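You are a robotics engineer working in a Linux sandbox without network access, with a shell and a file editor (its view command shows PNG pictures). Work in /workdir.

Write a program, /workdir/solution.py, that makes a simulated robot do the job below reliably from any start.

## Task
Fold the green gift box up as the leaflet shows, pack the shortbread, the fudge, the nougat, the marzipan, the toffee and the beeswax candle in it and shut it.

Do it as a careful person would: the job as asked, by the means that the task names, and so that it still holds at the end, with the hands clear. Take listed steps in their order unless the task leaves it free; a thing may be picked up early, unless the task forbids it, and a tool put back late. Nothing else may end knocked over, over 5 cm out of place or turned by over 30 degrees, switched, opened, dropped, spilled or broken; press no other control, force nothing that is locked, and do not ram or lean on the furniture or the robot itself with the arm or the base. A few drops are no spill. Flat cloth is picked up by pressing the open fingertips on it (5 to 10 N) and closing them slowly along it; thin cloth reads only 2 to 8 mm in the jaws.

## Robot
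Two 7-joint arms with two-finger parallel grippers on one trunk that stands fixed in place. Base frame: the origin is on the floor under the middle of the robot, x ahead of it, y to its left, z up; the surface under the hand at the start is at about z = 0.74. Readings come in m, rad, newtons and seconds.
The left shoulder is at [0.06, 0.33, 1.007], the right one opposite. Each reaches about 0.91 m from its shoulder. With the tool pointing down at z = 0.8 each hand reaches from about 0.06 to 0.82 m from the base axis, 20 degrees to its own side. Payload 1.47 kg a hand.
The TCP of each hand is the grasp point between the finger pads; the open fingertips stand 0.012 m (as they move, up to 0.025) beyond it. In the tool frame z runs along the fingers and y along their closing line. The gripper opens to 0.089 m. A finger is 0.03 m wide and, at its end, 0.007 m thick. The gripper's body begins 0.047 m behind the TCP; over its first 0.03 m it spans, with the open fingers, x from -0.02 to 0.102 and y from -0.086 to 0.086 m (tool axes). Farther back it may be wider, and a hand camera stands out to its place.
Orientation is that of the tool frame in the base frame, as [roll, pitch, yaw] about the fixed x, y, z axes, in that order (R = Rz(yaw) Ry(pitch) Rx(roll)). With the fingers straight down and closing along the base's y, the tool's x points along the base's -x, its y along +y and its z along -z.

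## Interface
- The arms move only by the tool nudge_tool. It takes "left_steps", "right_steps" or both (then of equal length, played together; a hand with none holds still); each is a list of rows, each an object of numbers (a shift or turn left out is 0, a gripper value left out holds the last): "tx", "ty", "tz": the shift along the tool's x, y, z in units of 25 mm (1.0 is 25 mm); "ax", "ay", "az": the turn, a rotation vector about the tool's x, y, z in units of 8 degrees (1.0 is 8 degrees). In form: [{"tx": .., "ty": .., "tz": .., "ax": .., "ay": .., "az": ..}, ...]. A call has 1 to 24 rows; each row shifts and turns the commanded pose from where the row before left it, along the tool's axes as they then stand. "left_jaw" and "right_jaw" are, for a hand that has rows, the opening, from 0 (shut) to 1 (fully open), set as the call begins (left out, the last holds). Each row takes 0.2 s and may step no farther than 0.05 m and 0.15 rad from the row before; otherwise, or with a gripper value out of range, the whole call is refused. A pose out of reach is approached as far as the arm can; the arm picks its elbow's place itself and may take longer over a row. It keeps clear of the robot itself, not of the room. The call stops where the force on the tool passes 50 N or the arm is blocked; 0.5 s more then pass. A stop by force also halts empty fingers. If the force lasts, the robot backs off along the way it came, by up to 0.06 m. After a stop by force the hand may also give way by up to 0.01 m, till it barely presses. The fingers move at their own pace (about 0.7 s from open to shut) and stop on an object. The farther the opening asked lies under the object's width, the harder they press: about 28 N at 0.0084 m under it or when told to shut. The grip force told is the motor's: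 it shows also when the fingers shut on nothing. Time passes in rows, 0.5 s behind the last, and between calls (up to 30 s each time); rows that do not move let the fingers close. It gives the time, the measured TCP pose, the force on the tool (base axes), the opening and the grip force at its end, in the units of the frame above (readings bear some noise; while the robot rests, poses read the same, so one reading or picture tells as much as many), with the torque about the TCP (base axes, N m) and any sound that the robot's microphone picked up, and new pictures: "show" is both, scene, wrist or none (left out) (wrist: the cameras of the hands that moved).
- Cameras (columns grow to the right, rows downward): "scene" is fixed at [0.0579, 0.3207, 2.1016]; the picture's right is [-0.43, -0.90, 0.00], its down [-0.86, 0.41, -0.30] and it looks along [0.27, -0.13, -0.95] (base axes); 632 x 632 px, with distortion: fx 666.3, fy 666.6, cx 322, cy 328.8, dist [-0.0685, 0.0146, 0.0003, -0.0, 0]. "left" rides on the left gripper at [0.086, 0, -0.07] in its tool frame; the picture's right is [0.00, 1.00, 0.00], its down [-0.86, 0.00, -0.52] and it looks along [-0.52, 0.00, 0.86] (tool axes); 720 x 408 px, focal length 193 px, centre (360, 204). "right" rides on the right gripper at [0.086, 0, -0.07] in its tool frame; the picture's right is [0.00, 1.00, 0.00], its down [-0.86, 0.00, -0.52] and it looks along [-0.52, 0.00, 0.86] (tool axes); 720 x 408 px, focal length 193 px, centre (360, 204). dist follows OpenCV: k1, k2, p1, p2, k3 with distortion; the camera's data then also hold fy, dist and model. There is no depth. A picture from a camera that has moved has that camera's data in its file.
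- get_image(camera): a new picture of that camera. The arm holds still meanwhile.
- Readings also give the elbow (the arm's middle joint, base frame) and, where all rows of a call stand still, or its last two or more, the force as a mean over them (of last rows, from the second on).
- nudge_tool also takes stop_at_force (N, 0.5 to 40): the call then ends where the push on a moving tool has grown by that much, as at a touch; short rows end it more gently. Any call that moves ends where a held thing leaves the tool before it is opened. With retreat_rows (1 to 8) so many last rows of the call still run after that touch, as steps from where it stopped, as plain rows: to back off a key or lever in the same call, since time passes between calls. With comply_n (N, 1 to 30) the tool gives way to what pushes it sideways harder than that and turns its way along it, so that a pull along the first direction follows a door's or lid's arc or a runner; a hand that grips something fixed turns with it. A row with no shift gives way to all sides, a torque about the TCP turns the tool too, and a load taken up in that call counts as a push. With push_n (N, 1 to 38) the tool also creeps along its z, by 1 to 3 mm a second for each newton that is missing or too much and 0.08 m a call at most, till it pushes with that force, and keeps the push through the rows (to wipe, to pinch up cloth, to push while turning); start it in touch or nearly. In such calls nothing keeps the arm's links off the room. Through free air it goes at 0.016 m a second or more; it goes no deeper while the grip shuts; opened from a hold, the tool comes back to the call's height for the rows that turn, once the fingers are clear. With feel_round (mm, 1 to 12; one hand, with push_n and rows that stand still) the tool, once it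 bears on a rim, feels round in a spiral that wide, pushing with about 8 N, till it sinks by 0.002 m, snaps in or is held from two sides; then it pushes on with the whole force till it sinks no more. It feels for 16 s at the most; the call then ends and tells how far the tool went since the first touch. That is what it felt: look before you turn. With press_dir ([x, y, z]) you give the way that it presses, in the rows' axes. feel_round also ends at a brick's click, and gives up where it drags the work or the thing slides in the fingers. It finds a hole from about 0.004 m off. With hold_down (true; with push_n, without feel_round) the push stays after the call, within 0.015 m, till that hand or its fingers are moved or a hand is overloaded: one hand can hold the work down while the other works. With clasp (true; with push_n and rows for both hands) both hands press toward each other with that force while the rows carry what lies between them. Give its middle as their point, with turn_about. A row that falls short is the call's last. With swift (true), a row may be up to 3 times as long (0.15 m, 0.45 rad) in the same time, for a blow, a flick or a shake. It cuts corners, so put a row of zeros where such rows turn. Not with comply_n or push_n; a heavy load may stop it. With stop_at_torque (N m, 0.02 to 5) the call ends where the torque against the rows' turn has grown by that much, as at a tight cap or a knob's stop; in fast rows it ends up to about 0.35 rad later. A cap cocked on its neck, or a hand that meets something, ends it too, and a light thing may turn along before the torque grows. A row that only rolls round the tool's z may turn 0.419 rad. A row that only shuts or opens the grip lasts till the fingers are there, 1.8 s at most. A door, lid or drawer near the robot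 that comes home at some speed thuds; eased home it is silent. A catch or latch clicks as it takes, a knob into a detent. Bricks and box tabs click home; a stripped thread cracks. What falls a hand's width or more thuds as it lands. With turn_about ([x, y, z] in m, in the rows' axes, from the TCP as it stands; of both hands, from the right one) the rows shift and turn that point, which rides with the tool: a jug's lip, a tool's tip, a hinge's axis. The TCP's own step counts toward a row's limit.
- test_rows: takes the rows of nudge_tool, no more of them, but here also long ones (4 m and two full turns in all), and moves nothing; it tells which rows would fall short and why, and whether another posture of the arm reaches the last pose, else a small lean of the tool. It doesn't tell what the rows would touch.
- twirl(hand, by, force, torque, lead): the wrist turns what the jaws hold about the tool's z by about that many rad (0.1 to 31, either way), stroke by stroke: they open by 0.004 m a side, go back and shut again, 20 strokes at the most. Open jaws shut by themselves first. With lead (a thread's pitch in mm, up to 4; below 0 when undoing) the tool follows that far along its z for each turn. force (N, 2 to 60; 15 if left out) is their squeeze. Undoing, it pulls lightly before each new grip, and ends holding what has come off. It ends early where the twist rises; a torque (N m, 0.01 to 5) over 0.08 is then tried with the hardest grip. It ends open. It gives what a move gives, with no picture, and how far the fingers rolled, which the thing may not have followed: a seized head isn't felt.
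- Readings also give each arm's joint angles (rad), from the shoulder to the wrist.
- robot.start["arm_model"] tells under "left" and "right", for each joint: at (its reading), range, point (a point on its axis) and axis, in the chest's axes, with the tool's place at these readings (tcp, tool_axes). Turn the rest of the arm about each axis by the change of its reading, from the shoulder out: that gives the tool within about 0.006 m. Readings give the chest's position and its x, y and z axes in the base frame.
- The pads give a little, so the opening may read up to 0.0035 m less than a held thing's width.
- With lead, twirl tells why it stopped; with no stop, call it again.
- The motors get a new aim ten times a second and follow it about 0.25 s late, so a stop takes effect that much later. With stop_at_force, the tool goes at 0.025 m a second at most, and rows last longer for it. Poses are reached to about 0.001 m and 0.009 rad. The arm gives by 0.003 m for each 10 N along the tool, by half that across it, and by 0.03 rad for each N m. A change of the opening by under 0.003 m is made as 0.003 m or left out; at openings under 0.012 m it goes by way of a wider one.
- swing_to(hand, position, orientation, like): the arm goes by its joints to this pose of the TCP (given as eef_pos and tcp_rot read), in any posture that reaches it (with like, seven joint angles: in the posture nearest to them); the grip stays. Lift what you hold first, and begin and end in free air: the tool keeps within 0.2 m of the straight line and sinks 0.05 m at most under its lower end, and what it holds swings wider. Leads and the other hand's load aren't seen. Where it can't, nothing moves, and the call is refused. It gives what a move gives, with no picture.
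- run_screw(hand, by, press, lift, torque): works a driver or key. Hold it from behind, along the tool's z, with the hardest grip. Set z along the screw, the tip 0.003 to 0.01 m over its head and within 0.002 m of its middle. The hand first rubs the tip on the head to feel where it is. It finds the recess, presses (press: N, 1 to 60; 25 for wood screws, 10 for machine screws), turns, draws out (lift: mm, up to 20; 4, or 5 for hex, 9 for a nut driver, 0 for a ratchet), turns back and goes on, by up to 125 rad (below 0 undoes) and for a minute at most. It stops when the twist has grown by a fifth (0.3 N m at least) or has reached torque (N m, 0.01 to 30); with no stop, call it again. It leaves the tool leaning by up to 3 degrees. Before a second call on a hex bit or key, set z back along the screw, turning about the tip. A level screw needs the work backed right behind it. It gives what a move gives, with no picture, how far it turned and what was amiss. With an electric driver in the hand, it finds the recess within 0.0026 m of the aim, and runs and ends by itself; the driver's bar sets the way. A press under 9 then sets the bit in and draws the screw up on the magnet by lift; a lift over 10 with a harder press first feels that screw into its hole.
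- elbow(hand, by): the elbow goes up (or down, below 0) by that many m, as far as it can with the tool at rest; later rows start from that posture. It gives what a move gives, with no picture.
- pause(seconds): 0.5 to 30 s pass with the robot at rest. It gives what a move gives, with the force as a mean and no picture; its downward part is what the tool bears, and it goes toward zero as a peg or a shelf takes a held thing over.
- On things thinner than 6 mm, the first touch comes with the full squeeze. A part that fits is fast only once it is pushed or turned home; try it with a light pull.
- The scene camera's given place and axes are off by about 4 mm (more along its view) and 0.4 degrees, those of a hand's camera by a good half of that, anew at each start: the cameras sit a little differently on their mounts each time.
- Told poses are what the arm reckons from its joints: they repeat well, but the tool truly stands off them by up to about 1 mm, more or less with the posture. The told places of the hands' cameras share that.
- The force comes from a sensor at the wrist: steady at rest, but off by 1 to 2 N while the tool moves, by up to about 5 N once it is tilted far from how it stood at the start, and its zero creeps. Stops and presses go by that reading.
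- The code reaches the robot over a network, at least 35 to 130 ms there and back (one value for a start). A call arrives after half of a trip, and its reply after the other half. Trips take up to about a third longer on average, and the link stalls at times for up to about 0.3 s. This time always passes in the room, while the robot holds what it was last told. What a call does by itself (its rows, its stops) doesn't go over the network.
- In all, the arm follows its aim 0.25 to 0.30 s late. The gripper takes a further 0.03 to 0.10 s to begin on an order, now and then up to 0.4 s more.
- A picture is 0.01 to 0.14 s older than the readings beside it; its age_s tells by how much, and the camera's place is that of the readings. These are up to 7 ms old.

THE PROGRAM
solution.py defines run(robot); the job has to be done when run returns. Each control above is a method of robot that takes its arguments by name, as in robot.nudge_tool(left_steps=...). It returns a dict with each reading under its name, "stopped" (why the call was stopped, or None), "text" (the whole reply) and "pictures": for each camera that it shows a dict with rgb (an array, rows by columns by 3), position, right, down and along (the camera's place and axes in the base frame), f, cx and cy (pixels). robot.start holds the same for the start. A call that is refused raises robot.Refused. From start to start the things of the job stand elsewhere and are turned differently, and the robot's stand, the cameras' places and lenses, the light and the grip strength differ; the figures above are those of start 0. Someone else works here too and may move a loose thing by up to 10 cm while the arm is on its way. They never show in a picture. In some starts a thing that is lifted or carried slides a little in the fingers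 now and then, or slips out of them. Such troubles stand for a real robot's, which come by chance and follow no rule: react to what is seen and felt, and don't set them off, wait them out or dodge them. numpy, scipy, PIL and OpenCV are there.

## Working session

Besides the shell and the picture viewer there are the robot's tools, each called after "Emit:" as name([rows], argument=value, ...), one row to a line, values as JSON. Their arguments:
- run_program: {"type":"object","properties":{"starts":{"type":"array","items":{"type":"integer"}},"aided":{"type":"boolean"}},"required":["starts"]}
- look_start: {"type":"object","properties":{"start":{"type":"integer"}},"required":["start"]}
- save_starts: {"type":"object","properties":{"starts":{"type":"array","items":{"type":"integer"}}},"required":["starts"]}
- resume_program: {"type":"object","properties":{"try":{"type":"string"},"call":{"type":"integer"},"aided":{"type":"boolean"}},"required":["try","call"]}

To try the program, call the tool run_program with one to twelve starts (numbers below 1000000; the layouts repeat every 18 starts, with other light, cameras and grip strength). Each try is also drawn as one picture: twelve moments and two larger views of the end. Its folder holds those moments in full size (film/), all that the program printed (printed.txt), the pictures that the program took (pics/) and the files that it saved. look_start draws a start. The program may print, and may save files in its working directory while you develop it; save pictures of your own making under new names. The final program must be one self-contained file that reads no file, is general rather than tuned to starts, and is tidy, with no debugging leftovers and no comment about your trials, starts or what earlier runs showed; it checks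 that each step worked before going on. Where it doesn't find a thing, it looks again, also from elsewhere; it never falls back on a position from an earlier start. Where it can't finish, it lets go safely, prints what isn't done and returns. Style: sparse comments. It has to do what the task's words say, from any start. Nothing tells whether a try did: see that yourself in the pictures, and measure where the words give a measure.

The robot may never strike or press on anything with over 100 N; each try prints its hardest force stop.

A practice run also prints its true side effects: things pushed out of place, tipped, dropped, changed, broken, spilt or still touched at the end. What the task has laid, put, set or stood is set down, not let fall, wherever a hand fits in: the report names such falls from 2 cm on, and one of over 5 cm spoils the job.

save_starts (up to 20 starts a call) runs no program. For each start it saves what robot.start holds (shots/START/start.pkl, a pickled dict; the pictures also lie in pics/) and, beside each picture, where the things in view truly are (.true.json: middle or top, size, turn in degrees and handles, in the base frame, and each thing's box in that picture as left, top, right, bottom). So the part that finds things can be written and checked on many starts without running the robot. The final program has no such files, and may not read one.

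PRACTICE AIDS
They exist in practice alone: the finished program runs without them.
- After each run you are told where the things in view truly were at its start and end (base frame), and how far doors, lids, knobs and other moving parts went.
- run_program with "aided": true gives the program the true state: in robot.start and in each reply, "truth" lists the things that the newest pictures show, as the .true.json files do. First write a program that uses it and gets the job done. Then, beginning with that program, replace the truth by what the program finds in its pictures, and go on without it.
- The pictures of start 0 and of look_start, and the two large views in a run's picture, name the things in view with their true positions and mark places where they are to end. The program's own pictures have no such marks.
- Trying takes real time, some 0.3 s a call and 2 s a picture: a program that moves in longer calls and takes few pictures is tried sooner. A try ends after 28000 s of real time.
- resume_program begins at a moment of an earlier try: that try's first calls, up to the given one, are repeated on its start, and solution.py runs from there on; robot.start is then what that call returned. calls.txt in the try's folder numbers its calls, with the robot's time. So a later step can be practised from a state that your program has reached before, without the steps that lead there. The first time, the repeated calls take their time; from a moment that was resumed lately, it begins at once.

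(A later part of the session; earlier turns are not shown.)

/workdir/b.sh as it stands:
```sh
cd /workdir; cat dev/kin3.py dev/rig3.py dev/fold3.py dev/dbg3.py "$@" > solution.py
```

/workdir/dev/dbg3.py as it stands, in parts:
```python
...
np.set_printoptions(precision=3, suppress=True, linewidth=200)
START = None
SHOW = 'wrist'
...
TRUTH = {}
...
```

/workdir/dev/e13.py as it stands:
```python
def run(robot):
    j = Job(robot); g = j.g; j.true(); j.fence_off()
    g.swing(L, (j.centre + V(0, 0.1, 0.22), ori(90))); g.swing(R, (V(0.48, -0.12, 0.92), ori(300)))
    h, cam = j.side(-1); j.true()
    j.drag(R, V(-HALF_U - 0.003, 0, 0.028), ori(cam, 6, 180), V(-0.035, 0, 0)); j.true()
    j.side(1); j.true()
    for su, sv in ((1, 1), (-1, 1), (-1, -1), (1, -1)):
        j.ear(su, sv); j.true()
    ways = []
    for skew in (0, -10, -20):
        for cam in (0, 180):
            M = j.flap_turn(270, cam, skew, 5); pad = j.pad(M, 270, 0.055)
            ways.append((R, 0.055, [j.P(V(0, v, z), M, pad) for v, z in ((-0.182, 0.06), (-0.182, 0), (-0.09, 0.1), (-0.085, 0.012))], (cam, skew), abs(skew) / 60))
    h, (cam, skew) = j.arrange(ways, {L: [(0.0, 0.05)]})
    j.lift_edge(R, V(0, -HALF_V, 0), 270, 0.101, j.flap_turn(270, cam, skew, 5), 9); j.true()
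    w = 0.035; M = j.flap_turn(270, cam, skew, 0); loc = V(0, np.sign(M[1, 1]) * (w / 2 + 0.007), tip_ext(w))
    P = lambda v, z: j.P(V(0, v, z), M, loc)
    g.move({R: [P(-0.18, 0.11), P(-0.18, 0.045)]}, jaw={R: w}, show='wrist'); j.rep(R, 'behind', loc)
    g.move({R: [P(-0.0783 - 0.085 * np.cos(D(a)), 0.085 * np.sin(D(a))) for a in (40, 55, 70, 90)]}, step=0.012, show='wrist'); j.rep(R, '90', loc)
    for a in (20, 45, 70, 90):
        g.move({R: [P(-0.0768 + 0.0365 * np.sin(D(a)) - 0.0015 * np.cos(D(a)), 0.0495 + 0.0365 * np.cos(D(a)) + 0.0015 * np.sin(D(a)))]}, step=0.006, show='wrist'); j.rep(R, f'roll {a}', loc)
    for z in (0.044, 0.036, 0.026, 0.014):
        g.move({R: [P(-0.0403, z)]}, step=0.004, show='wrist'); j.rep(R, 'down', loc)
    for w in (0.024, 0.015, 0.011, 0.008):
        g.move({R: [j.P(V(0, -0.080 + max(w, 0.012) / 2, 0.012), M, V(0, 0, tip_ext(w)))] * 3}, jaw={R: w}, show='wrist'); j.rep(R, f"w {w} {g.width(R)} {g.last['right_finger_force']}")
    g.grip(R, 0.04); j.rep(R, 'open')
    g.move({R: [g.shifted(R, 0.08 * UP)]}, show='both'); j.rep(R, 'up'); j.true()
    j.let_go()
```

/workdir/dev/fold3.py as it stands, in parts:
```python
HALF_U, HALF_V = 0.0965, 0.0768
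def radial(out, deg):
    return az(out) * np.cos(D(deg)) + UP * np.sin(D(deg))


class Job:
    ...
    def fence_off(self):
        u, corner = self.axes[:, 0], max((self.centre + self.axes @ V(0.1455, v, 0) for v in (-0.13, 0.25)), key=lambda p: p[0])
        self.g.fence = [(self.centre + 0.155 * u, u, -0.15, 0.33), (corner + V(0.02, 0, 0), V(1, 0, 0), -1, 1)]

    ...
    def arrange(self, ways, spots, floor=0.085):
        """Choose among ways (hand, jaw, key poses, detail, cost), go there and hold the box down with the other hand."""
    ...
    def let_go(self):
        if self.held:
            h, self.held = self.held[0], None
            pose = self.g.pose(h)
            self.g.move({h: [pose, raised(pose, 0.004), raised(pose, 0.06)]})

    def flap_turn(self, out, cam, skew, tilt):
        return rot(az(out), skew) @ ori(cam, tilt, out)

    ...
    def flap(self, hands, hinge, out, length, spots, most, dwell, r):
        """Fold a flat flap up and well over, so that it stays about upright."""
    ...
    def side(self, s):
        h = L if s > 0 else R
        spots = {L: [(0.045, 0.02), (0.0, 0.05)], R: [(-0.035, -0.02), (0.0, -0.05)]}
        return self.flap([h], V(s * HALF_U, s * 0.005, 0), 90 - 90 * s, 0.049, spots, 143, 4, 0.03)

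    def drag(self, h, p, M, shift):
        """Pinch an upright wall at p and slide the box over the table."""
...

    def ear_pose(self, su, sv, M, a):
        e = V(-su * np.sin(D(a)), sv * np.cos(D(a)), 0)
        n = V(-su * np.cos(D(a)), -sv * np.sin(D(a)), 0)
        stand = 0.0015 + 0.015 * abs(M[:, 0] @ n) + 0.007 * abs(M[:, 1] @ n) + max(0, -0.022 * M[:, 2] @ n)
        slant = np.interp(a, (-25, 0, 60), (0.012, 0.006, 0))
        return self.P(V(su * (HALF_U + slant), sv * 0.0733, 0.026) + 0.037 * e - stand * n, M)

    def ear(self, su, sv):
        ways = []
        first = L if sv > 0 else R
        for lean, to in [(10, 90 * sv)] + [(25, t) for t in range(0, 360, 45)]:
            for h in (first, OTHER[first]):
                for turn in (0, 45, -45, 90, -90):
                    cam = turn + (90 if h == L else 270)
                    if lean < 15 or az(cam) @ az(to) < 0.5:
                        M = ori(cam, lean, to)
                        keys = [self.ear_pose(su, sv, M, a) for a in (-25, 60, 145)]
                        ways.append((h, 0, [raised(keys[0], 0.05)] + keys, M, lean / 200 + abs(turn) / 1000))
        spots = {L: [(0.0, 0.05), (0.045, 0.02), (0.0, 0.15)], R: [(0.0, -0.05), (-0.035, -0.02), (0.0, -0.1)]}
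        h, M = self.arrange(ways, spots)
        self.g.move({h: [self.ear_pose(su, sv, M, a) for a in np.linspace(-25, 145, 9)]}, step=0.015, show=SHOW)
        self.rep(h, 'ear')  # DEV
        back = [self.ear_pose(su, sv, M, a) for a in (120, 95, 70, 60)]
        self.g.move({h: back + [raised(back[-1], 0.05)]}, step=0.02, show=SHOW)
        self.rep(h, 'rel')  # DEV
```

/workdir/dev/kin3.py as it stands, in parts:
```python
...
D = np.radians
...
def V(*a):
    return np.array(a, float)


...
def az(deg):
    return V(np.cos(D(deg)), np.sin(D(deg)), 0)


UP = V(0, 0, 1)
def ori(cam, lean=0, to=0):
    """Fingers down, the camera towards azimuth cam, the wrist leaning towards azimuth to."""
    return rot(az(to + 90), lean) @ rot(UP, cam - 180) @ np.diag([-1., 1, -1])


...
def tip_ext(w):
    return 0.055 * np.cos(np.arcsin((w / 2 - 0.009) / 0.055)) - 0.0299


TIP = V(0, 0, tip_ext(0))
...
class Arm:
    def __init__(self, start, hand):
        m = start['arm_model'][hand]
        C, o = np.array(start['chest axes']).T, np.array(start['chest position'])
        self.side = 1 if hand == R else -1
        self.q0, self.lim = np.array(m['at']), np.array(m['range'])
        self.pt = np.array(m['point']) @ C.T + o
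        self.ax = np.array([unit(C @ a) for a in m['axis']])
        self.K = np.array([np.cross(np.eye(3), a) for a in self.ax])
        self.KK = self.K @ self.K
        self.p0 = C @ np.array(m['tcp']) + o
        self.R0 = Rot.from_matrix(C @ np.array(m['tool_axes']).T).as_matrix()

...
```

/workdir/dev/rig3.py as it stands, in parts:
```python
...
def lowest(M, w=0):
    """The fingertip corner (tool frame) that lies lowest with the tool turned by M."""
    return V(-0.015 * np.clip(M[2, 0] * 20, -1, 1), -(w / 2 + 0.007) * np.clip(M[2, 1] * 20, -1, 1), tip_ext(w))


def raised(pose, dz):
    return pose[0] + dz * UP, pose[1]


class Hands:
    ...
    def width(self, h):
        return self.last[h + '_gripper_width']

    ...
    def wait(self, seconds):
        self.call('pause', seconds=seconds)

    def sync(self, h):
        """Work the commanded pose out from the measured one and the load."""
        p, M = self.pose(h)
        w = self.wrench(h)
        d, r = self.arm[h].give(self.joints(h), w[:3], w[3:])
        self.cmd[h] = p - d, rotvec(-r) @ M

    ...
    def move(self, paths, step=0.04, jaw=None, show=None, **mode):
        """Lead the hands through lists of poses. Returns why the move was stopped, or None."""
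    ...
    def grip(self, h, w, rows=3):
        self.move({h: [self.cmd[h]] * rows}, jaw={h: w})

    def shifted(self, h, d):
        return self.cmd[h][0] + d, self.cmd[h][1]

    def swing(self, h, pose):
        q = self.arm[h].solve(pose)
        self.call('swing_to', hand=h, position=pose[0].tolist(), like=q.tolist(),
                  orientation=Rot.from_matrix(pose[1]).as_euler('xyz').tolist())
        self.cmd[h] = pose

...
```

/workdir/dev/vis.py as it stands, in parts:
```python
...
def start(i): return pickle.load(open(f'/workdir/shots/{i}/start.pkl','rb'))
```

Emit:
run_program(starts=[3,7,5], aided=true)

```text
start 3: the program crashed; ended at 129 s after 56 calls; force stops 1, the hardest at 84 N; side effects: gift box is still touched; picture: runs/020_start3/film.png
truly, at the start (base frame, m): green gift box middle [0.421, 0.12, 0.741], turned 6.0 degrees; shortbread middle [0.309, -0.157, 0.75], turned 174.0 degrees; green gift box inside top [0.421, 0.122, 0.743], turned 6.0 degrees; fudge middle [0.313, -0.075, 0.75], turned -84.0 degrees; nougat middle [0.259, -0.07, 0.75], turned -96.0 degrees; marzipan middle [0.376, -0.163, 0.749], turned 100.0 degrees; toffee middle [0.414, -0.238, 0.749], turned -97.0 degrees; beeswax candle middle [0.287, -0.229, 0.75], turned 101.0 degrees; orange flat plug middle [0.403, -0.343, 0.745], turned -95.0 degrees; brushroll leaflet middle [0.652, -0.2, 0.873], turned 85.0 degrees; orange round plug middle [0.4, -0.389, 0.746], turned -95.0 degrees; orange charging lead middle [0.303, -0.358, 0.742]; green gift box left side middle [0.301, 0.108, 0.741], turned to -0.0 degrees (shut 90.0, open 0.0); green gift box front wall middle [0.431, 0.02, 0.741], turned to -0.0 degrees (shut 90.0,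 open 0.0); green gift box left front ear middle [0.311, 0.006, 0.741], turned to -0.0 degrees (shut 90.0, open 0.0); green gift box inner wall middle [0.437, -0.034, 0.741], turned to -0.0 degrees (shut 90.0, open 0.0)
truly, at the end (base frame, m): green gift box middle [0.437, 0.133, 0.741], turned 10.0 degrees; shortbread middle [0.309, -0.157, 0.75], turned 174.0 degrees; green gift box inside top [0.437, 0.135, 0.743], turned 10.0 degrees; fudge middle [0.298, -0.079, 0.75], turned -72.0 degrees; nougat middle [0.259, -0.07, 0.75], turned -96.0 degrees; toffee middle [0.414, -0.238, 0.749], turned -97.0 degrees; green gift box back wall middle [0.419, 0.232, 0.742], turned to 0.0 degrees (shut 90.0, open 0.0); green gift box left front ear middle [0.359, 0.015, 0.766], turned to 6.8 degrees (shut 90.0, open 0.0); green gift box left side middle [0.337, 0.115, 0.765], turned to 79.0 degrees (shut 90.0, open 0.0); green gift box left back ear middle [0.319, 0.214, 0.765], turned to -1.3 degrees (shut 90.0, open 0.0); green gift box right back ear middle [0.5, 0.227, 0.772], turned to 72.6 degrees (shut 90.0, open 0.0); green gift box right side middle [0.539, 0.152, 0.765], turned to 73.0 degrees (shut 90.0, open 0.0); green gift box front wall middle [0.455, 0.034, 0.742], turned to 0.0 degrees (shut 90.0, open 0.0); green gift box wall top middle [0.46, 0.007, 0.742], turned to -0.1 degrees (shut 90.0, open 0.0); green gift box inner wall middle [0.465, -0.019, 0.742], turned to 0.8 degrees (shut 90.0, open 0.0); green gift box lid middle [0.402, 0.326, 0.741], turned to -0.0 degrees (shut 90.0, open 0.0)
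truly, parts that move: green gift box left side turns from 90 (shut) to 0 (open) degrees: -0 at the start, -0 to 137.1 on the way, 79 at the end; green gift box front wall turns from 90 (shut) to 0 (open) degrees: -0 at the start, -0 to 1 on the way, 0 at the end; green gift box left front ear turns from 90 (shut) to 0 (open) degrees: -0 at the start, -6.6 to 6.8 on the way, 6.8 at the end; green gift box inner wall turns from 90 (shut) to 0 (open) degrees: -0 at the start, -0 to 0.9 on the way, 0.8 at the end; green gift box back wall turns from 90 (shut) to 0 (open) degrees: -0 at the start, -0 to 0.1 on the way, 0 at the end; green gift box lid turns from 90 (shut) to 0 (open) degrees: 0 at the start, 0 to 0 on the way, -0 at the end; green gift box right back ear turns from 90 (shut) to 0 (open) degrees: 0 at the start, 0 to 139 on the way, 72.6 at the end; green gift box left back ear turns from 90 (shut) to 0 (open) degrees: 0 at the start, -6.6 to 1 on the way, -1.3 at the end
Traceback (most recent call last):
  File "solution.py", line 663, in run
    j.ear(su, sv); j.true()
    ~~~~~^^^^^^^^
  File "solution.py", line 598, in ear
    h, M = self.arrange(ways, spots)
           ~~~~~~~~~~~~^^^^^^^^^^^^^
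  File "solution.py", line 457, in arrange
    raise Failed('the arms cannot reach this fold')
<run_path>.Failed: the arms cannot reach this fold

start 7: the program crashed; ended at 143 s after 60 calls; force stops 0; side effects: gift box is still touched; picture: runs/020_start7/film.png
truly, at the start (base frame, m): green gift box middle [0.354, 0.166, 0.741], turned -2.0 degrees; shortbread middle [0.314, -0.097, 0.75], turned -147.0 degrees; green gift box inside top [0.354, 0.167, 0.743], turned -2.0 degrees; fudge middle [0.464, -0.114, 0.75], turned -67.0 degrees; nougat middle [0.28, -0.19, 0.75], turned -99.0 degrees; marzipan middle [0.386, -0.088, 0.749], turned 73.0 degrees; toffee middle [0.544, -0.119, 0.749], turned 79.0 degrees; beeswax candle middle [0.385, -0.18, 0.75], turned -57.0 degrees; green gift box right side middle [0.474, 0.162, 0.741], turned to 0.0 degrees (shut 90.0, open 0.0); green gift box right front ear middle [0.471, 0.06, 0.741], turned to -0.0 degrees (shut 90.0, open 0.0); green gift box front wall middle [0.351, 0.065, 0.741], turned to -0.0 degrees (shut 90.0, open 0.0); green gift box right back ear middle [0.477, 0.262, 0.741], turned to 0.0 degrees (shut 90.0, open 0.0); green gift box wall top middle [0.35, 0.038, 0.741], turned to -0.0 degrees (shut 90.0, open 0.0); orange flat plug middle [0.457, -0.288, 0.745], turned -86.0 degrees; green gift box back wall middle [0.356, 0.266, 0.741], turned to -0.0 degrees (shut 90.0, open 0.0); orange charging lead middle [0.359, -0.317, 0.742]
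truly, at the end (base frame, m): green gift box middle [0.363, 0.173, 0.741], turned 4.0 degrees; shortbread middle [0.314, -0.097, 0.75], turned -147.0 degrees; green gift box inside top [0.363, 0.175, 0.743], turned 4.0 degrees; marzipan middle [0.386, -0.088, 0.749], turned 73.0 degrees; green gift box back wall middle [0.356, 0.274, 0.742], turned to 0.0 degrees (shut 90.0, open 0.0); green gift box left front ear middle [0.275, 0.064, 0.766], turned to 9.8 degrees (shut 90.0, open 0.0); green gift box left side middle [0.263, 0.166, 0.765], turned to 78.8 degrees (shut 90.0, open 0.0); green gift box right back ear middle [0.437, 0.262, 0.772], turned to 69.1 degrees (shut 90.0, open 0.0); green gift box left back ear middle [0.256, 0.265, 0.765], turned to 1.0 degrees (shut 90.0, open 0.0); green gift box right side middle [0.467, 0.181, 0.765], turned to 72.8 degrees (shut 90.0, open 0.0); green gift box front wall middle [0.371, 0.073, 0.742], turned to 0.0 degrees (shut 90.0, open 0.0); green gift box wall top middle [0.373, 0.045, 0.742], turned to -0.0 degrees (shut 90.0, open 0.0); green gift box lid middle [0.349, 0.369, 0.742], turned to -0.1 degrees (shut 90.0, open 0.0); green gift box inner wall middle [0.375, 0.018, 0.742], turned to 1.4 degrees (shut 90.0, open 0.0); green gift box right front ear middle [0.474, 0.079, 0.764], turned to 0.1 degrees (shut 90.0, open 0.0); green gift box left lid wing middle [0.239, 0.364, 0.742], turned to 0.1 degrees (shut 90.0, open 0.0)
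truly, parts that move: green gift box right side turns from 90 (shut) to 0 (open) degrees: 0 at the start, 0 to 131.5 on the way, 72.8 at the end; green gift box right front ear turns from 90 (shut) to 0 (open) degrees: -0 at the start, -0 to 0.1 on the way, 0.1 at the end; green gift box front wall turns from 90 (shut) to 0 (open) degrees: -0 at the start, -5.9 to 0.1 on the way, 0 at the end; green gift box right back ear turns from 90 (shut) to 0 (open) degrees: 0 at the start, 0 to 138.4 on the way, 69.1 at the end; green gift box wall top turns from 90 (shut) to 0 (open) degrees: -0 at the start, -0 to 3.1 on the way, -0 at the end; green gift box back wall turns from 90 (shut) to 0 (open) degrees: -0 at the start, -0 to 1.5 on the way, 0 at the end; green gift box lid turns from 90 (shut) to 0 (open) degrees: 0 at the start, -0.1 to 0 on the way, -0.1 at the end; green gift box left back ear turns from 90 (shut) to 0 (open) degrees: 0 at the start, -3.4 to 2.1 on the way, 1 at the end
Traceback (most recent call last):
  File "solution.py", line 663, in run
    j.ear(su, sv); j.true()
    ~~~~~^^^^^^^^
  File "solution.py", line 598, in ear
    h, M = self.arrange(ways, spots)
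           ~~~~~~~~~~~~^^^^^^^^^^^^^
  File "solution.py", line 457, in arrange
    raise Failed('the arms cannot reach this fold')
<run_path>.Failed: the arms cannot reach this fold

start 5: the program crashed; ended at 198 s after 94 calls; force stops 0; side effects: gift box is still touched; picture: runs/020_start5/film.png
truly, at the start (base frame, m): green gift box middle [0.581, 0.22, 0.741], turned 29.0 degrees; shortbread middle [0.499, -0.187, 0.75], turned -46.0 degrees; green gift box inside top [0.58, 0.222, 0.743], turned 29.0 degrees; fudge middle [0.567, -0.1, 0.75], turned 175.0 degrees; nougat middle [0.707, -0.118, 0.75], turned 145.0 degrees; marzipan middle [0.494, -0.011, 0.749], turned -10.0 degrees; toffee middle [0.571, -0.041, 0.749], turned -109.0 degrees; beeswax candle middle [0.708, 0.018, 0.75], turned -120.0 degrees; orange charging lead middle [0.523, -0.258, 0.742]; orange flat plug middle [0.623, -0.238, 0.745], turned -92.0 degrees; orange round plug middle [0.622, -0.284, 0.746], turned -92.0 degrees; green gift box left back ear middle [0.427, 0.25, 0.741], turned to 0.0 degrees (shut 90.0, open 0.0); red flat plug middle [0.62, -0.338, 0.745], turned -92.0 degrees; green gift box left side middle [0.476, 0.162, 0.741], turned to -0.0 degrees (shut 90.0, open 0.0); red charging lead middle [0.52, -0.358, 0.742]; green gift box back wall middle [0.533, 0.309, 0.741], turned to -0.0 degrees (shut 90.0, open 0.0)
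truly, at the end (base frame, m): green gift box middle [0.551, 0.203, 0.741], turned 29.0 degrees; shortbread middle [0.499, -0.187, 0.75], turned -46.0 degrees; green gift box inside top [0.551, 0.205, 0.743], turned 29.0 degrees; fudge middle [0.567, -0.1, 0.75], turned 175.0 degrees; nougat middle [0.707, -0.118, 0.75], turned 145.0 degrees; marzipan middle [0.494, -0.011, 0.749], turned -10.0 degrees; toffee middle [0.571, -0.041, 0.749], turned -109.0 degrees; beeswax candle middle [0.708, 0.018, 0.75], turned -120.0 degrees; green gift box back wall middle [0.502, 0.291, 0.742], turned to 0.0 degrees (shut 90.0, open 0.0); green gift box left back ear middle [0.444, 0.236, 0.772], turned to 72.9 degrees (shut 90.0, open 0.0); green gift box right back ear middle [0.582, 0.315, 0.773], turned to 69.0 degrees (shut 90.0, open 0.0); green gift box inner wall middle [0.622, 0.076, 0.769], turned to 0.9 degrees (shut 90.0, open 0.0); green gift box left side middle [0.461, 0.153, 0.765], turned to 74.1 degrees (shut 90.0, open 0.0); green gift box right side middle [0.643, 0.254, 0.764], turned to 68.8 degrees (shut 90.0, open 0.0); green gift box wall top middle [0.613, 0.092, 0.75], turned to 36.7 degrees (shut 90.0, open 0.0); green gift box front wall middle [0.6, 0.115, 0.745], turned to 7.4 degrees (shut 90.0, open 0.0)
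truly, parts that move: green gift box left back ear turns from 90 (shut) to 0 (open) degrees: 0 at the start, 0 to 144.7 on the way, 72.9 at the end; green gift box left side turns from 90 (shut) to 0 (open) degrees: -0 at the start, -0 to 133.7 on the way, 74.1 at the end; green gift box back wall turns from 90 (shut) to 0 (open) degrees: -0 at the start, -0 to 0.1 on the way, 0 at the end; green gift box right back ear turns from 90 (shut) to 0 (open) degrees: 0 at the start, 0 to 137.8 on the way, 69 at the end; green gift box right side turns from 90 (shut) to 0 (open) degrees: 0 at the start, 0 to 131.3 on the way, 68.8 at the end; green gift box lid turns from 90 (shut) to 0 (open) degrees: -0 at the start, -0 to -0 on the way, -0 at the end; green gift box right lid wing turns from 90 (shut) to 0 (open) degrees: 0 at the start, 0 to 0 on the way, 0 at the end; green gift box left front ear turns from 90 (shut) to 0 (open) degrees: -0 at the start, -0 to 139.4 on the way, 70.3 at the end
Traceback (most recent call last):
  File "solution.py", line 670, in run
    j.lift_edge(R, V(0, -HALF_V, 0), 270, 0.101, j.flap_turn(270, cam, skew, 5), 9); j.true()
    ~~~~~~~~~~~^^^^^^^^^^^^^^^^^^^^^^^^^^^^^^^^^^^^^^^^^^^^^^^^^^^^^^^^^^^^^^^^^^^^
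  File "solution.py", line 530, in lift_edge
    raise Failed('a flap does not come up')
<run_path>.Failed: a flap does not come up
```

```bash
cd /workdir; tail -n 14 runs/020_start3/log.txt | cut -c1-190; tail -n 12 runs/020_start7/log.txt | cut -c1-190; tail -n 27 runs/020_start5/log.txt | cut -c1-120; ls runs/020_start3/pics/*left.png | tail -n 4
```

```text
arrange left score 1.00 cost 0.05 0.00 moves 1 hold (0.0, -0.05) -90.0 [25. -0.  0.]
#45 ear t=100.1 l p=[63.7 51.9 25.6] F=[-0.4  0.2  0.1]  rbe=139 rs=74 ls=77
#46 rel t=102.3 l p=[ 73.9 107.5  76.3] F=[ 0.1  0.1 -0.3]  rbe=73 ls=77 rs=73
box moved [0. 0. 0.] 8.0 0 [0.386, 0.117, 0.741]
arrange left score 1.00 cost 0.12 0.00 moves 1 hold (0.0, -0.05) -90.0 [25. -0.  0.]
#48 ear t=110.8 l p=[-61.4  52.4  26. ] F=[-2.4  3.5  3.4]  lbe=-7 fw=1 ls=137 lfe=-7 rs=73
#49 rel t=113.0 l p=[-74.5 110.7  74.5] F=[-0.2  0.2 -0.3]  fw=1 lbe=1 ls=79 lfe=-1 rs=73
box moved [17.8 -9.6  0. ] -1.0 0 [0.405, 0.11, 0.741]
arrange right score 1.00 cost 0.05 0.15 moves 2 hold (0.0, 0.05) 90.0 [-25.   0.   0.]
#54 hold t=123.4 l p=[ 1.5 49.7  2.2] F=[-0.7  0.6 31.9]  lfe=-1 rbe=73 rs=73 ls=79 lbe=1 fw=1
   stopped: stopped in row 14 (left hand): the force on the tool passed its limit at 84 N (the readings are from after the stop); the commanded pose is now the me
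#55 ear t=126.7 r p=[ -64.  -101.6   27. ] F=[-0.1  0.2  0.3]  lfe=2 ls=119 rbe=73 lbe=-1 iw=1
#56 rel t=129.0 r p=[ -74.1 -107.6   75.3] F=[ 0.1 -0.3 -0.5]  lfe=7 ls=79 lbe=-1 rbe=73 rs=73
box moved [31.6 23.6  0. ] 10.0 0 [0.437, 0.133, 0.741]
#46 rel t=109.0 l p=[ 73.  107.3  77.4] F=[ 0.2 -0.3 -0.1]  ls=77 rbe=70
box moved [0. 0. 0.] 0.0 0 [0.318, 0.166, 0.741]
arrange left score 0.92 cost 0.12 0.15 moves 2 hold (0.0, -0.1) -90.0 [25. -0.  0.]
#51 hold t=120.8 r p=[  -0.6 -101.     2.3] F=[ 0.8 -0.2 30.3]  ls=77 rs=73
#52 ear t=125.5 l p=[-62.2  51.8  26.6] F=[-1.2  2.   2.2]  ls=136 lbe=-3 lfe=-4
#53 rel t=127.7 l p=[-76.  110.4  76.2] F=[-0.4 -0.4 -0.5]  lbe=2 lfe=-1 ls=79
box moved [17. -7.  0.] -8.0 0 [0.335, 0.159, 0.742]
arrange right score 1.00 cost 0.05 0.15 moves 2 hold (0.0, 0.05) 90.0 [-25.   0.   0.]
#58 hold t=137.1 l p=[-0.  50.2  2.4] F=[-3.2  1.3 33.2]  lfe=-1 rbe=70 ls=79 lbe=2 rs=73
#59 ear t=140.9 r p=[-68.5 -56.7  25.4] F=[-10.1  -8.3   5.8]  lfe=22 ls=108 bw=2 lbe=1 rbe=69 fw=-6 rs=73 wt=3 iw=1
#60 rel t=143.0 r p=[ -73.2 -107.8   76.1] F=[0.3 0.1 0.4]  lfe=10 ls=79 rbe=69 lbe=1 rs=73
box moved [25.8 17.8  0. ] 4.0 0 [0.363, 0.173, 0.741]
#62 hold t=133.7 r p=[-34.6 -21.6   0.2] F=[ 0.5 -0.3 26.6]  ls=74 lfe=70 lbe=73 rs=73
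#63 ear t=137.9 l p=[ 59.3 -54.4  26.9] F=[-0.2 -0.9  0.2]  rfe=140 rs=73 ls=74 lfe=70 lbe=73
#64 rel t=140.9 l p=[  74.1 -110.1   76. ] F=[ 0.3 -0.1 -0.1]  rfe=71 ls=74 lfe=70 lbe=73 rs=69
box moved [-0.9  0.5  0. ] 29.0 0 [0.552, 0.202, 0.741]
arrange right score 1.00 cost 0.00 0.15 moves 2 hold (0.0, 0.05) 90.0 [-25.   0.   0.]
#69 hold t=153.1 l p=[ 0.  48.5  2.9] F=[ 0.7 -0.8 28.6]  lbe=73 rbe=69 ls=74 rs=69
#71 in t=155.7 r p=[   0.7 -176.6    0.5] F=[ 0.4 -1.  -0.5]  lbe=73 rbe=69 lfe=70 rfe=71
#72 in t=157.3 r p=[   0.8 -175.2    2.2] F=[-0.5 -8.2 -0.3]  fw=1 lbe=73 rbe=69 lfe=70 rfe=71
#73 a12 t=158.9 r p=[   0.7 -172.2   20.5] F=[ 0.9 -7.7  0.5]  iw=6 wt=6 fw=6 lbe=73 rbe=69 lfe=70 rfe=71
#74 a25 t=160.5 r p=[   0.5 -164.2   39.9] F=[ 0.9 -7.9  1.5]  iw=12 wt=13 fw=12 lbe=73 rbe=69 lfe=70 rfe=71
#75 a46 t=162.1 r p=[  -1.  -131.3   63.2] F=[ 0.2 -0.  -0.4]  lbe=73 fw=1 rbe=69 lfe=70 iw=-1 rfe=71
#76 off t=164.5 r p=[  -0.5 -180.9  112.5] F=[ 0.  -0.1 -0.4]  lbe=73 rbe=69 ls=74 rs=69 iw=-1 fw=1
#78 in t=168.2 r p=[   0.7 -177.2   17.2] F=[-0.3 -3.2  1.6]  iw=-1 fw=1 lbe=73 rbe=69 lfe=70 rfe=71
#79 in t=169.8 r p=[   0.6 -176.1   17. ] F=[-1.4 -8.9  1.5]  iw=-1 fw=1 lbe=73 rbe=69 lfe=70 rfe=71
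#80 a25 t=171.4 r p=[   0.7 -171.    42.3] F=[ 0.1 -9.9  2.1]  iw=9 wt=11 fw=5 lbe=73 rbe=69 lfe=70 rfe=71
#81 a46 t=173.0 r p=[  -0.5 -141.5   70.4] F=[0.2 0.1 0. ]  wt=9 iw=-1 lbe=73 rbe=69 lfe=70 rfe=71
#82 off t=176.2 r p=[  -1.  -183.2  129.2] F=[ 0.  -0.1  0.4]  lbe=73 rbe=69 ls=74 rs=69 iw=-1 wt=9
#84 in t=179.2 r p=[  -0.1 -175.9   17.3] F=[-1.1 -2.4  3. ]  iw=-1 wt=9 lbe=73 rbe=69 lfe=70 rfe=71
#85 in t=180.8 r p=[  -0.3 -175.1   17.4] F=[ 0.7 -8.   1.4]  iw=-1 wt=9 lbe=73 rbe=69 lfe=70 rfe=71
#86 a25 t=182.4 r p=[  -0.2 -166.9   40.8] F=[-0.4 -7.5  2.4]  iw=8 wt=25 fw=2 lbe=73 rbe=69 lfe=70 rfe=71
#87 a46 t=184.0 r p=[  -1.6 -141.5   68. ] F=[ 1.  -3.8  1.4]  iw=13 wt=46 fw=12 lbe=73 rbe=69 lfe=70 rfe=71
#88 a70 t=185.6 r p=[  -2.  -103.7   79.5] F=[-0.1 -3.4  0.6]  iw=12 wt=76 fw=26 lbe=73 rbe=69 lfe=70 rfe=71
#89 off t=188.2 r p=[  -0.1 -182.9  131.1] F=[-0.1  0.4  0.1]  lbe=73 rbe=69 ls=74 rs=69 wt=37 fw=6
#91 in t=191.5 r p=[   0.1 -169.3   39.3] F=[-0.  -0.4  0.7]  wt=36 fw=4 lbe=73 rbe=69 lfe=70 rfe=71
#92 in t=193.1 r p=[   0.4 -160.9   39.3] F=[-1.1 -3.2  4.4]  wt=37 fw=5 lbe=73 rbe=69 lfe=70 rfe=71
#93 a46 t=194.7 r p=[  -0.7 -132.3   59.7] F=[-0.  -1.7 -0.1]  iw=5 wt=57 fw=16 lfe=70 rfe=71 lbe=73 rbe=69
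#94 off t=197.7 r p=[  -0.5 -186.9  152.1] F=[ 0.1 -0.4 -0.2]  lbe=73 rbe=69 iw=1 ls=74 rs=69 wt=37 fw=7
runs/020_start3/pics/060_left.png
runs/020_start3/pics/062_left.png
runs/020_start3/pics/065_left.png
runs/020_start3/pics/066_left.png
```

```bash
cd /workdir && python - <<'E'
import pickle
st=pickle.load(open('shots/5/start.pkl','rb'))
s=open('dev/dbg3.py').read()
s=s.replace("START = None","START = "+repr({k:st[k] for k in ('arm_model','chest axes','chest position')}))
s+='''

def resumed(robot, held=None):
    j = Job(robot); g = j.g
    for c in ('scene', L, R):
        for t in robot.get_image(camera=c).get('truth', []): TRUTH[t['name']] = t
    j.true()
    for h in (L, R): g.sync(h)
    if held:
        h = held[0]; j.held = h, held[1], j.axes.T @ g.cmd[h][1]; g.jaw[h] = 0
    return j
'''
open('dev/dbg3.py','w').write(s)
s=open('dev/fold3.py').read()
a=s.index("    def ear_pose")
s=s[:a]+'''    def ear_pose(self, su, sv, M, a):
        e = V(-su * np.sin(D(a)), sv * np.cos(D(a)), 0)
        n = V(-su * np.cos(D(a)), -sv * np.sin(D(a)), 0)
        stand = 0.0015 + 0.015 * abs(M[:, 0] @ n) + 0.007 * abs(M[:, 1] @ n) + max(0, -0.022 * M[:, 2] @ n)
        slant = np.interp(a, (-25, 0, 60), (0.012, 0.004, 0))
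        z = np.interp(a, (30, 90), (0.007, 0.019)) + (M @ (TIP - lowest(M)))[2]
        return self.P(V(su * (HALF_U + slant), sv * 0.0733, z) + 0.04 * e - stand * n, M)

    def ear(self, su, sv):
        """Sweep an ear round; low down, so that the side does not give way instead."""
        ways, out = [], 90 - 90 * su
        for h in (L, R):
            own = 90 if h == L else 270
            slope = own + (45 if (h == L) == (su < 0) else -45)
            turns = [(own + t, 10, to) for t in (0, 45, -45, 90, -90) for to in (out, slope)]
            turns += [(to + t, 22, to) for to in (out, slope, own, own + 180) for t in (180, 0, 150, 210)]
            for cam, lean, to in turns:
                M = ori(cam, lean, to)
                keys = [self.ear_pose(su, sv, M, a) for a in (-25, 60, 142)]
                cost = lean / 200 + 0.05 * (1 - az(cam) @ az(own)) + 0.1 * (1 - az(to) @ az(out))
                ways.append((h, 0, [raised(keys[0], 0.06)] + keys, M, cost))
        spots = {L: [(0.0, 0.05), (0.045, 0.02), (0.04, 0.15)], R: [(0.0, -0.05), (-0.035, -0.02), (0.0, -0.1)]}
        h, M = self.arrange(ways, spots)
        self.g.move({h: [self.ear_pose(su, sv, M, -25)]}, step=0.025)
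        self.g.move({h: [self.ear_pose(su, sv, M, a) for a in np.linspace(-25, 40, 5)]}, step=0.015)  # DEV
        self.rep(h, 'ear40')  # DEV
        self.g.move({h: [self.ear_pose(su, sv, M, a) for a in np.linspace(40, 142, 6)]}, step=0.015, show=SHOW)
        self.rep(h, 'ear')  # DEV
        back = [self.ear_pose(su, sv, M, a) for a in (120, 95, 70, 60)]
        self.g.move({h: back + [raised(back[-1], 0.06)]}, step=0.02, show=SHOW)
        self.rep(h, 'rel')  # DEV

    def front(self):
        g, spots = self.g, {L: [(0.0, 0.05)]}
        self.flap([R], V(0, -0.128, 0), 270, 0.05, spots, 120, 0.5, 0.03)
        top = lambda a: V(0, -HALF_V, 0.0015) + 0.0515 * radial(270, a)
        ways = []
        for skew in (0, -10, -20):
            for cam in (0, 180):
                turn = lambda tilt: self.flap_turn(270, cam, skew, tilt)
                keys = [self.P(top(0) + d * radial(270, 75), turn(15)) for d in (0.07, 0.025)] + [self.P(V(0, -0.06, 0.03), turn(0))]
                ways.append((R, 0.045, keys, (cam, skew), abs(skew) / 60))
        _, (cam, skew) = self.arrange(ways, spots)
        turn = lambda tilt: self.flap_turn(270, cam, skew, tilt)
        g.move({R: [self.P(top(0) + 0.025 * radial(270, 75), turn(15))]}, step=0.02)
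        g.grip(R, 0)
        self.rep(R, 'pinch')  # DEV
        for A in ((10, 25, 40), (55, 70), (80, 91)):
            g.move({R: [self.P(top(a) + 0.025 * radial(270, 75 + a / 6), turn(15 - a / 6)) for a in A]}, step=0.008, show=SHOW)
            self.rep(R, f'raise {A[-1]}')  # DEV
        g.wait(4)
        g.move({R: [g.cmd[R], self.P(V(0, -0.095, 0.08), turn(0)), self.P(V(0, -0.105, 0.115), turn(0))]}, jaw={R: 0.05}, step=0.012, show=SHOW)
        self.rep(R, 'released')  # DEV
        self.front_turn = turn
E'''[:-1]
open('dev/fold3.py','w').write(s)
E
cat > dev/e14.py <<'E'


def roll(j):
    g = j.g; w = 0.045
    def P(v, z, tilt=15):
        M = j.front_turn(tilt); return j.P(V(0, v, z), M, V(0, np.sign(M[1, 1]) * (w / 2 + 0.007), tip_ext(w)))
    M = j.front_turn(0); loc = V(0, np.sign(M[1, 1]) * (w / 2 + 0.007), tip_ext(w))
    g.move({R: [P(-0.15, 0.115), P(-0.15, 0.066)]}, jaw={R: w}, show='wrist'); j.rep(R, 'behind', loc)
    g.move({R: [P(-0.1, 0.072), P(-0.075, 0.08)]}, step=0.012, show='wrist'); j.rep(R, '90', loc)
    for a in (30, 60, 90):
        g.move({R: [P(-0.0768 + 0.0365 * np.sin(D(a)) - 0.0015 * np.cos(D(a)), 0.0495 + 0.0365 * np.cos(D(a)) + 0.0015 * np.sin(D(a)))]}, step=0.006, show='wrist'); j.rep(R, f'roll {a}', loc)
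    for v, z, t in ((-0.036, 0.044, 15), (-0.031, 0.036, 10), (-0.028, 0.026, 5), (-0.027, 0.014, 0)):
        g.move({R: [P(v, z, t)]}, step=0.004, show='wrist'); j.rep(R, 'down', loc)
    for w in (0.034, 0.024, 0.015, 0.011, 0.008):
        g.move({R: [j.P(V(0, -0.079 + max(w, 0.011) / 2, 0.012), M, V(0, 0, tip_ext(w)))] * 3}, jaw={R: w}, show='wrist'); j.rep(R, f"w {w} {g.width(R)} {g.last['right_finger_force']}")
    g.grip(R, 0.04); j.rep(R, 'open')
    g.move({R: [g.shifted(R, 0.08 * UP)]}, show='both'); j.rep(R, 'up'); j.true()


def run(robot):
    if robot.start['clock'] > 1:
        j = resumed(robot, (L, (0.0, 0.05)))
    else:
        j = Job(robot); g = j.g; j.true(); j.fence_off()
        g.swing(L, (j.centre + V(0, 0.1, 0.22), ori(90))); g.swing(R, (V(0.48, -0.12, 0.92), ori(300)))
        h, cam = j.side(-1); j.true()
        j.drag(R, V(-HALF_U - 0.003, 0, 0.028), ori(cam, 6, 180), V(-0.035, 0, 0)); j.true()
        j.side(1); j.true()
        for su, sv in ((1, 1), (-1, 1), (-1, -1), (1, -1)):
            j.ear(su, sv); j.true()
    j.front(); j.true()
    roll(j)
    j.let_go()
E
sh b.sh dev/e14.py && export OMP_NUM_THREADS=1 && python dev/fake.py
```

```text
0 ok t=207 cpu=4 gap=0.020 R1.0/02* L1.0/00* L1.0/05 L1.0/21 R1.0/05* R1.0/08 R1.0/00 R0.8/00 []
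1 ok t=213 cpu=11 gap=0.012 R1.0/02* L1.0/00* L1.0/05 R1.0/05* R1.0/05* R1.0/05 R1.0/00 R0.9/00 []
2 ok t=209 cpu=12 gap=0.017 R1.0/02* L1.0/00* L1.0/05 R1.0/31* R0.7/06 R1.0/05 R1.0/00* R0.9/00 []
3 ok t=211 cpu=9 gap=0.023 R1.0/02* L1.0/00* L1.0/05 R1.0/06* R1.0/06 R1.0/05 R1.0/00* R1.0/00 []
4 ok t=209 cpu=4 gap=0.016 R1.0/02* L1.0/00* L1.0/05 R1.0/30* R1.0/09 R1.0/05 R1.0/20* R0.8/00 []
5 ok t=225 cpu=4 gap=0.023 R1.0/00* L1.0/00* L1.0/05 L1.0/05 R1.0/05* L0.8/22* R1.0/00* R1.0/00* []
6 ok t=200 cpu=4 gap=0.017 R1.0/00* L1.0/00* L1.0/05 R1.0/05* R0.7/05 R1.0/21 R1.0/00* R0.9/00 []
7 ok t=212 cpu=12 gap=0.022 R1.0/02* L1.0/00* L1.0/05 R0.7/21* R1.0/06 R1.0/05 R0.7/00* R0.9/00 []
8 ok t=210 cpu=8 gap=0.023 R1.0/02* L1.0/00* L1.0/05 R1.0/06* R1.0/05 R1.0/05 R1.0/00* R1.0/00 []
9 ok t=219 cpu=4 gap=0.020 R1.0/00* L1.0/00* L1.0/05 L0.9/08 R1.0/05* L0.7/22* R1.0/00* R0.8/00 []
10 ok t=229 cpu=80 gap=0.002 R1.0/02* L0.5/00* L0.5/05* R0.9/09* R0.9/06* R1.0/05 R1.0/20 R0.9/00 [(63, 'gap', np.float64(0.002))]
11 ok t=230 cpu=5 gap=0.022 R0.8/00* L1.0/00* L1.0/05 L1.0/06 R1.0/05* L0.7/05* R1.0/00* R1.0/00* []
12 ok t=204 cpu=4 gap=0.019 R1.0/02* L1.0/00* L1.0/05 L1.0/08 R1.0/06* R1.0/05 R1.0/20 R0.8/00 []
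13 ok t=211 cpu=4 gap=0.032 R1.0/20* L1.0/00* L1.0/05 R1.0/05* R1.0/05 R1.0/30 R1.0/00* R1.0/00* []
14 ok t=209 cpu=5 gap=0.020 R1.0/02* L1.0/00* L1.0/05 L1.0/21 R1.0/06* R1.0/05 R0.9/02 R0.8/00 []
15 FAILED the arms cannot reach this fold t=129 cpu=32 gap=0.029 R1.0/02* L0.9/00* L1.0/05 L0.9/15 R0.9/05* []
16 ok t=207 cpu=5 gap=0.020 R1.0/02* L1.0/00* L1.0/05 L1.0/08 R1.0/05* R1.0/21 R1.0/00 R0.8/00 []
17 ok t=213 cpu=4 gap=0.018 R1.0/02* L1.0/00* L1.0/05 R1.0/09* R0.8/06 R1.0/05 R1.0/00* R0.8/00 []
```

```bash
cd /workdir; ls; ls dev runs; cat b.sh; wc -l dev/*.py
```

```text
b.sh
dev
pics
runs
shots
solution.py
start0
dev:
dbg3.py
e1.py
e10.py
e11.py
e12.py
e13.py
e14.py
e2.py
e3.py
e4.py
e5.py
e6.py
e7.py
e8.py
e9.py
fake.py
fitc.py
fold3.py
kin.py
kin3.py
lib0.py
lib1.py
lib2.py
mont.py
ov.py
rig3.py
t1.py
t2.py
t3.py
vis.py

runs:
002_start16
003_start14
004_start16
005_start16
006_start16
007_start16
008_start17
009_start17
010_start17
011_start17
012_start17
013_start17
014_start10
014_start17
014_start4
015_start10
015_start17
015_start3
015_start7
016_start17
016_start3
016_start8
017_start16
018_start1
018_start3
018_start5
018_start7
019_start3
019_start5
019_start7
020_start3
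020_start5
020_start7
cd /workdir; cat dev/kin3.py dev/rig3.py dev/fold3.py dev/dbg3.py "$@" > solution.py
   61 dev/dbg3.py
   30 dev/e1.py
   47 dev/e10.py
   33 dev/e11.py
   22 dev/e12.py
   30 dev/e13.py
   33 dev/e14.py
   36 dev/e2.py
   19 dev/e3.py
   25 dev/e4.py
   17 dev/e5.py
   43 dev/e6.py
   40 dev/e7.py
   43 dev/e8.py
   48 dev/e9.py
   57 dev/fake.py
   25 dev/fitc.py
  255 dev/fold3.py
   24 dev/kin.py
  150 dev/kin3.py
   79 dev/lib0.py
   87 dev/lib1.py
  165 dev/lib2.py
   14 dev/mont.py
   43 dev/ov.py
  227 dev/rig3.py
    8 dev/t1.py
   13 dev/t2.py
   16 dev/t3.py
   21 dev/vis.py
 1711 total
```

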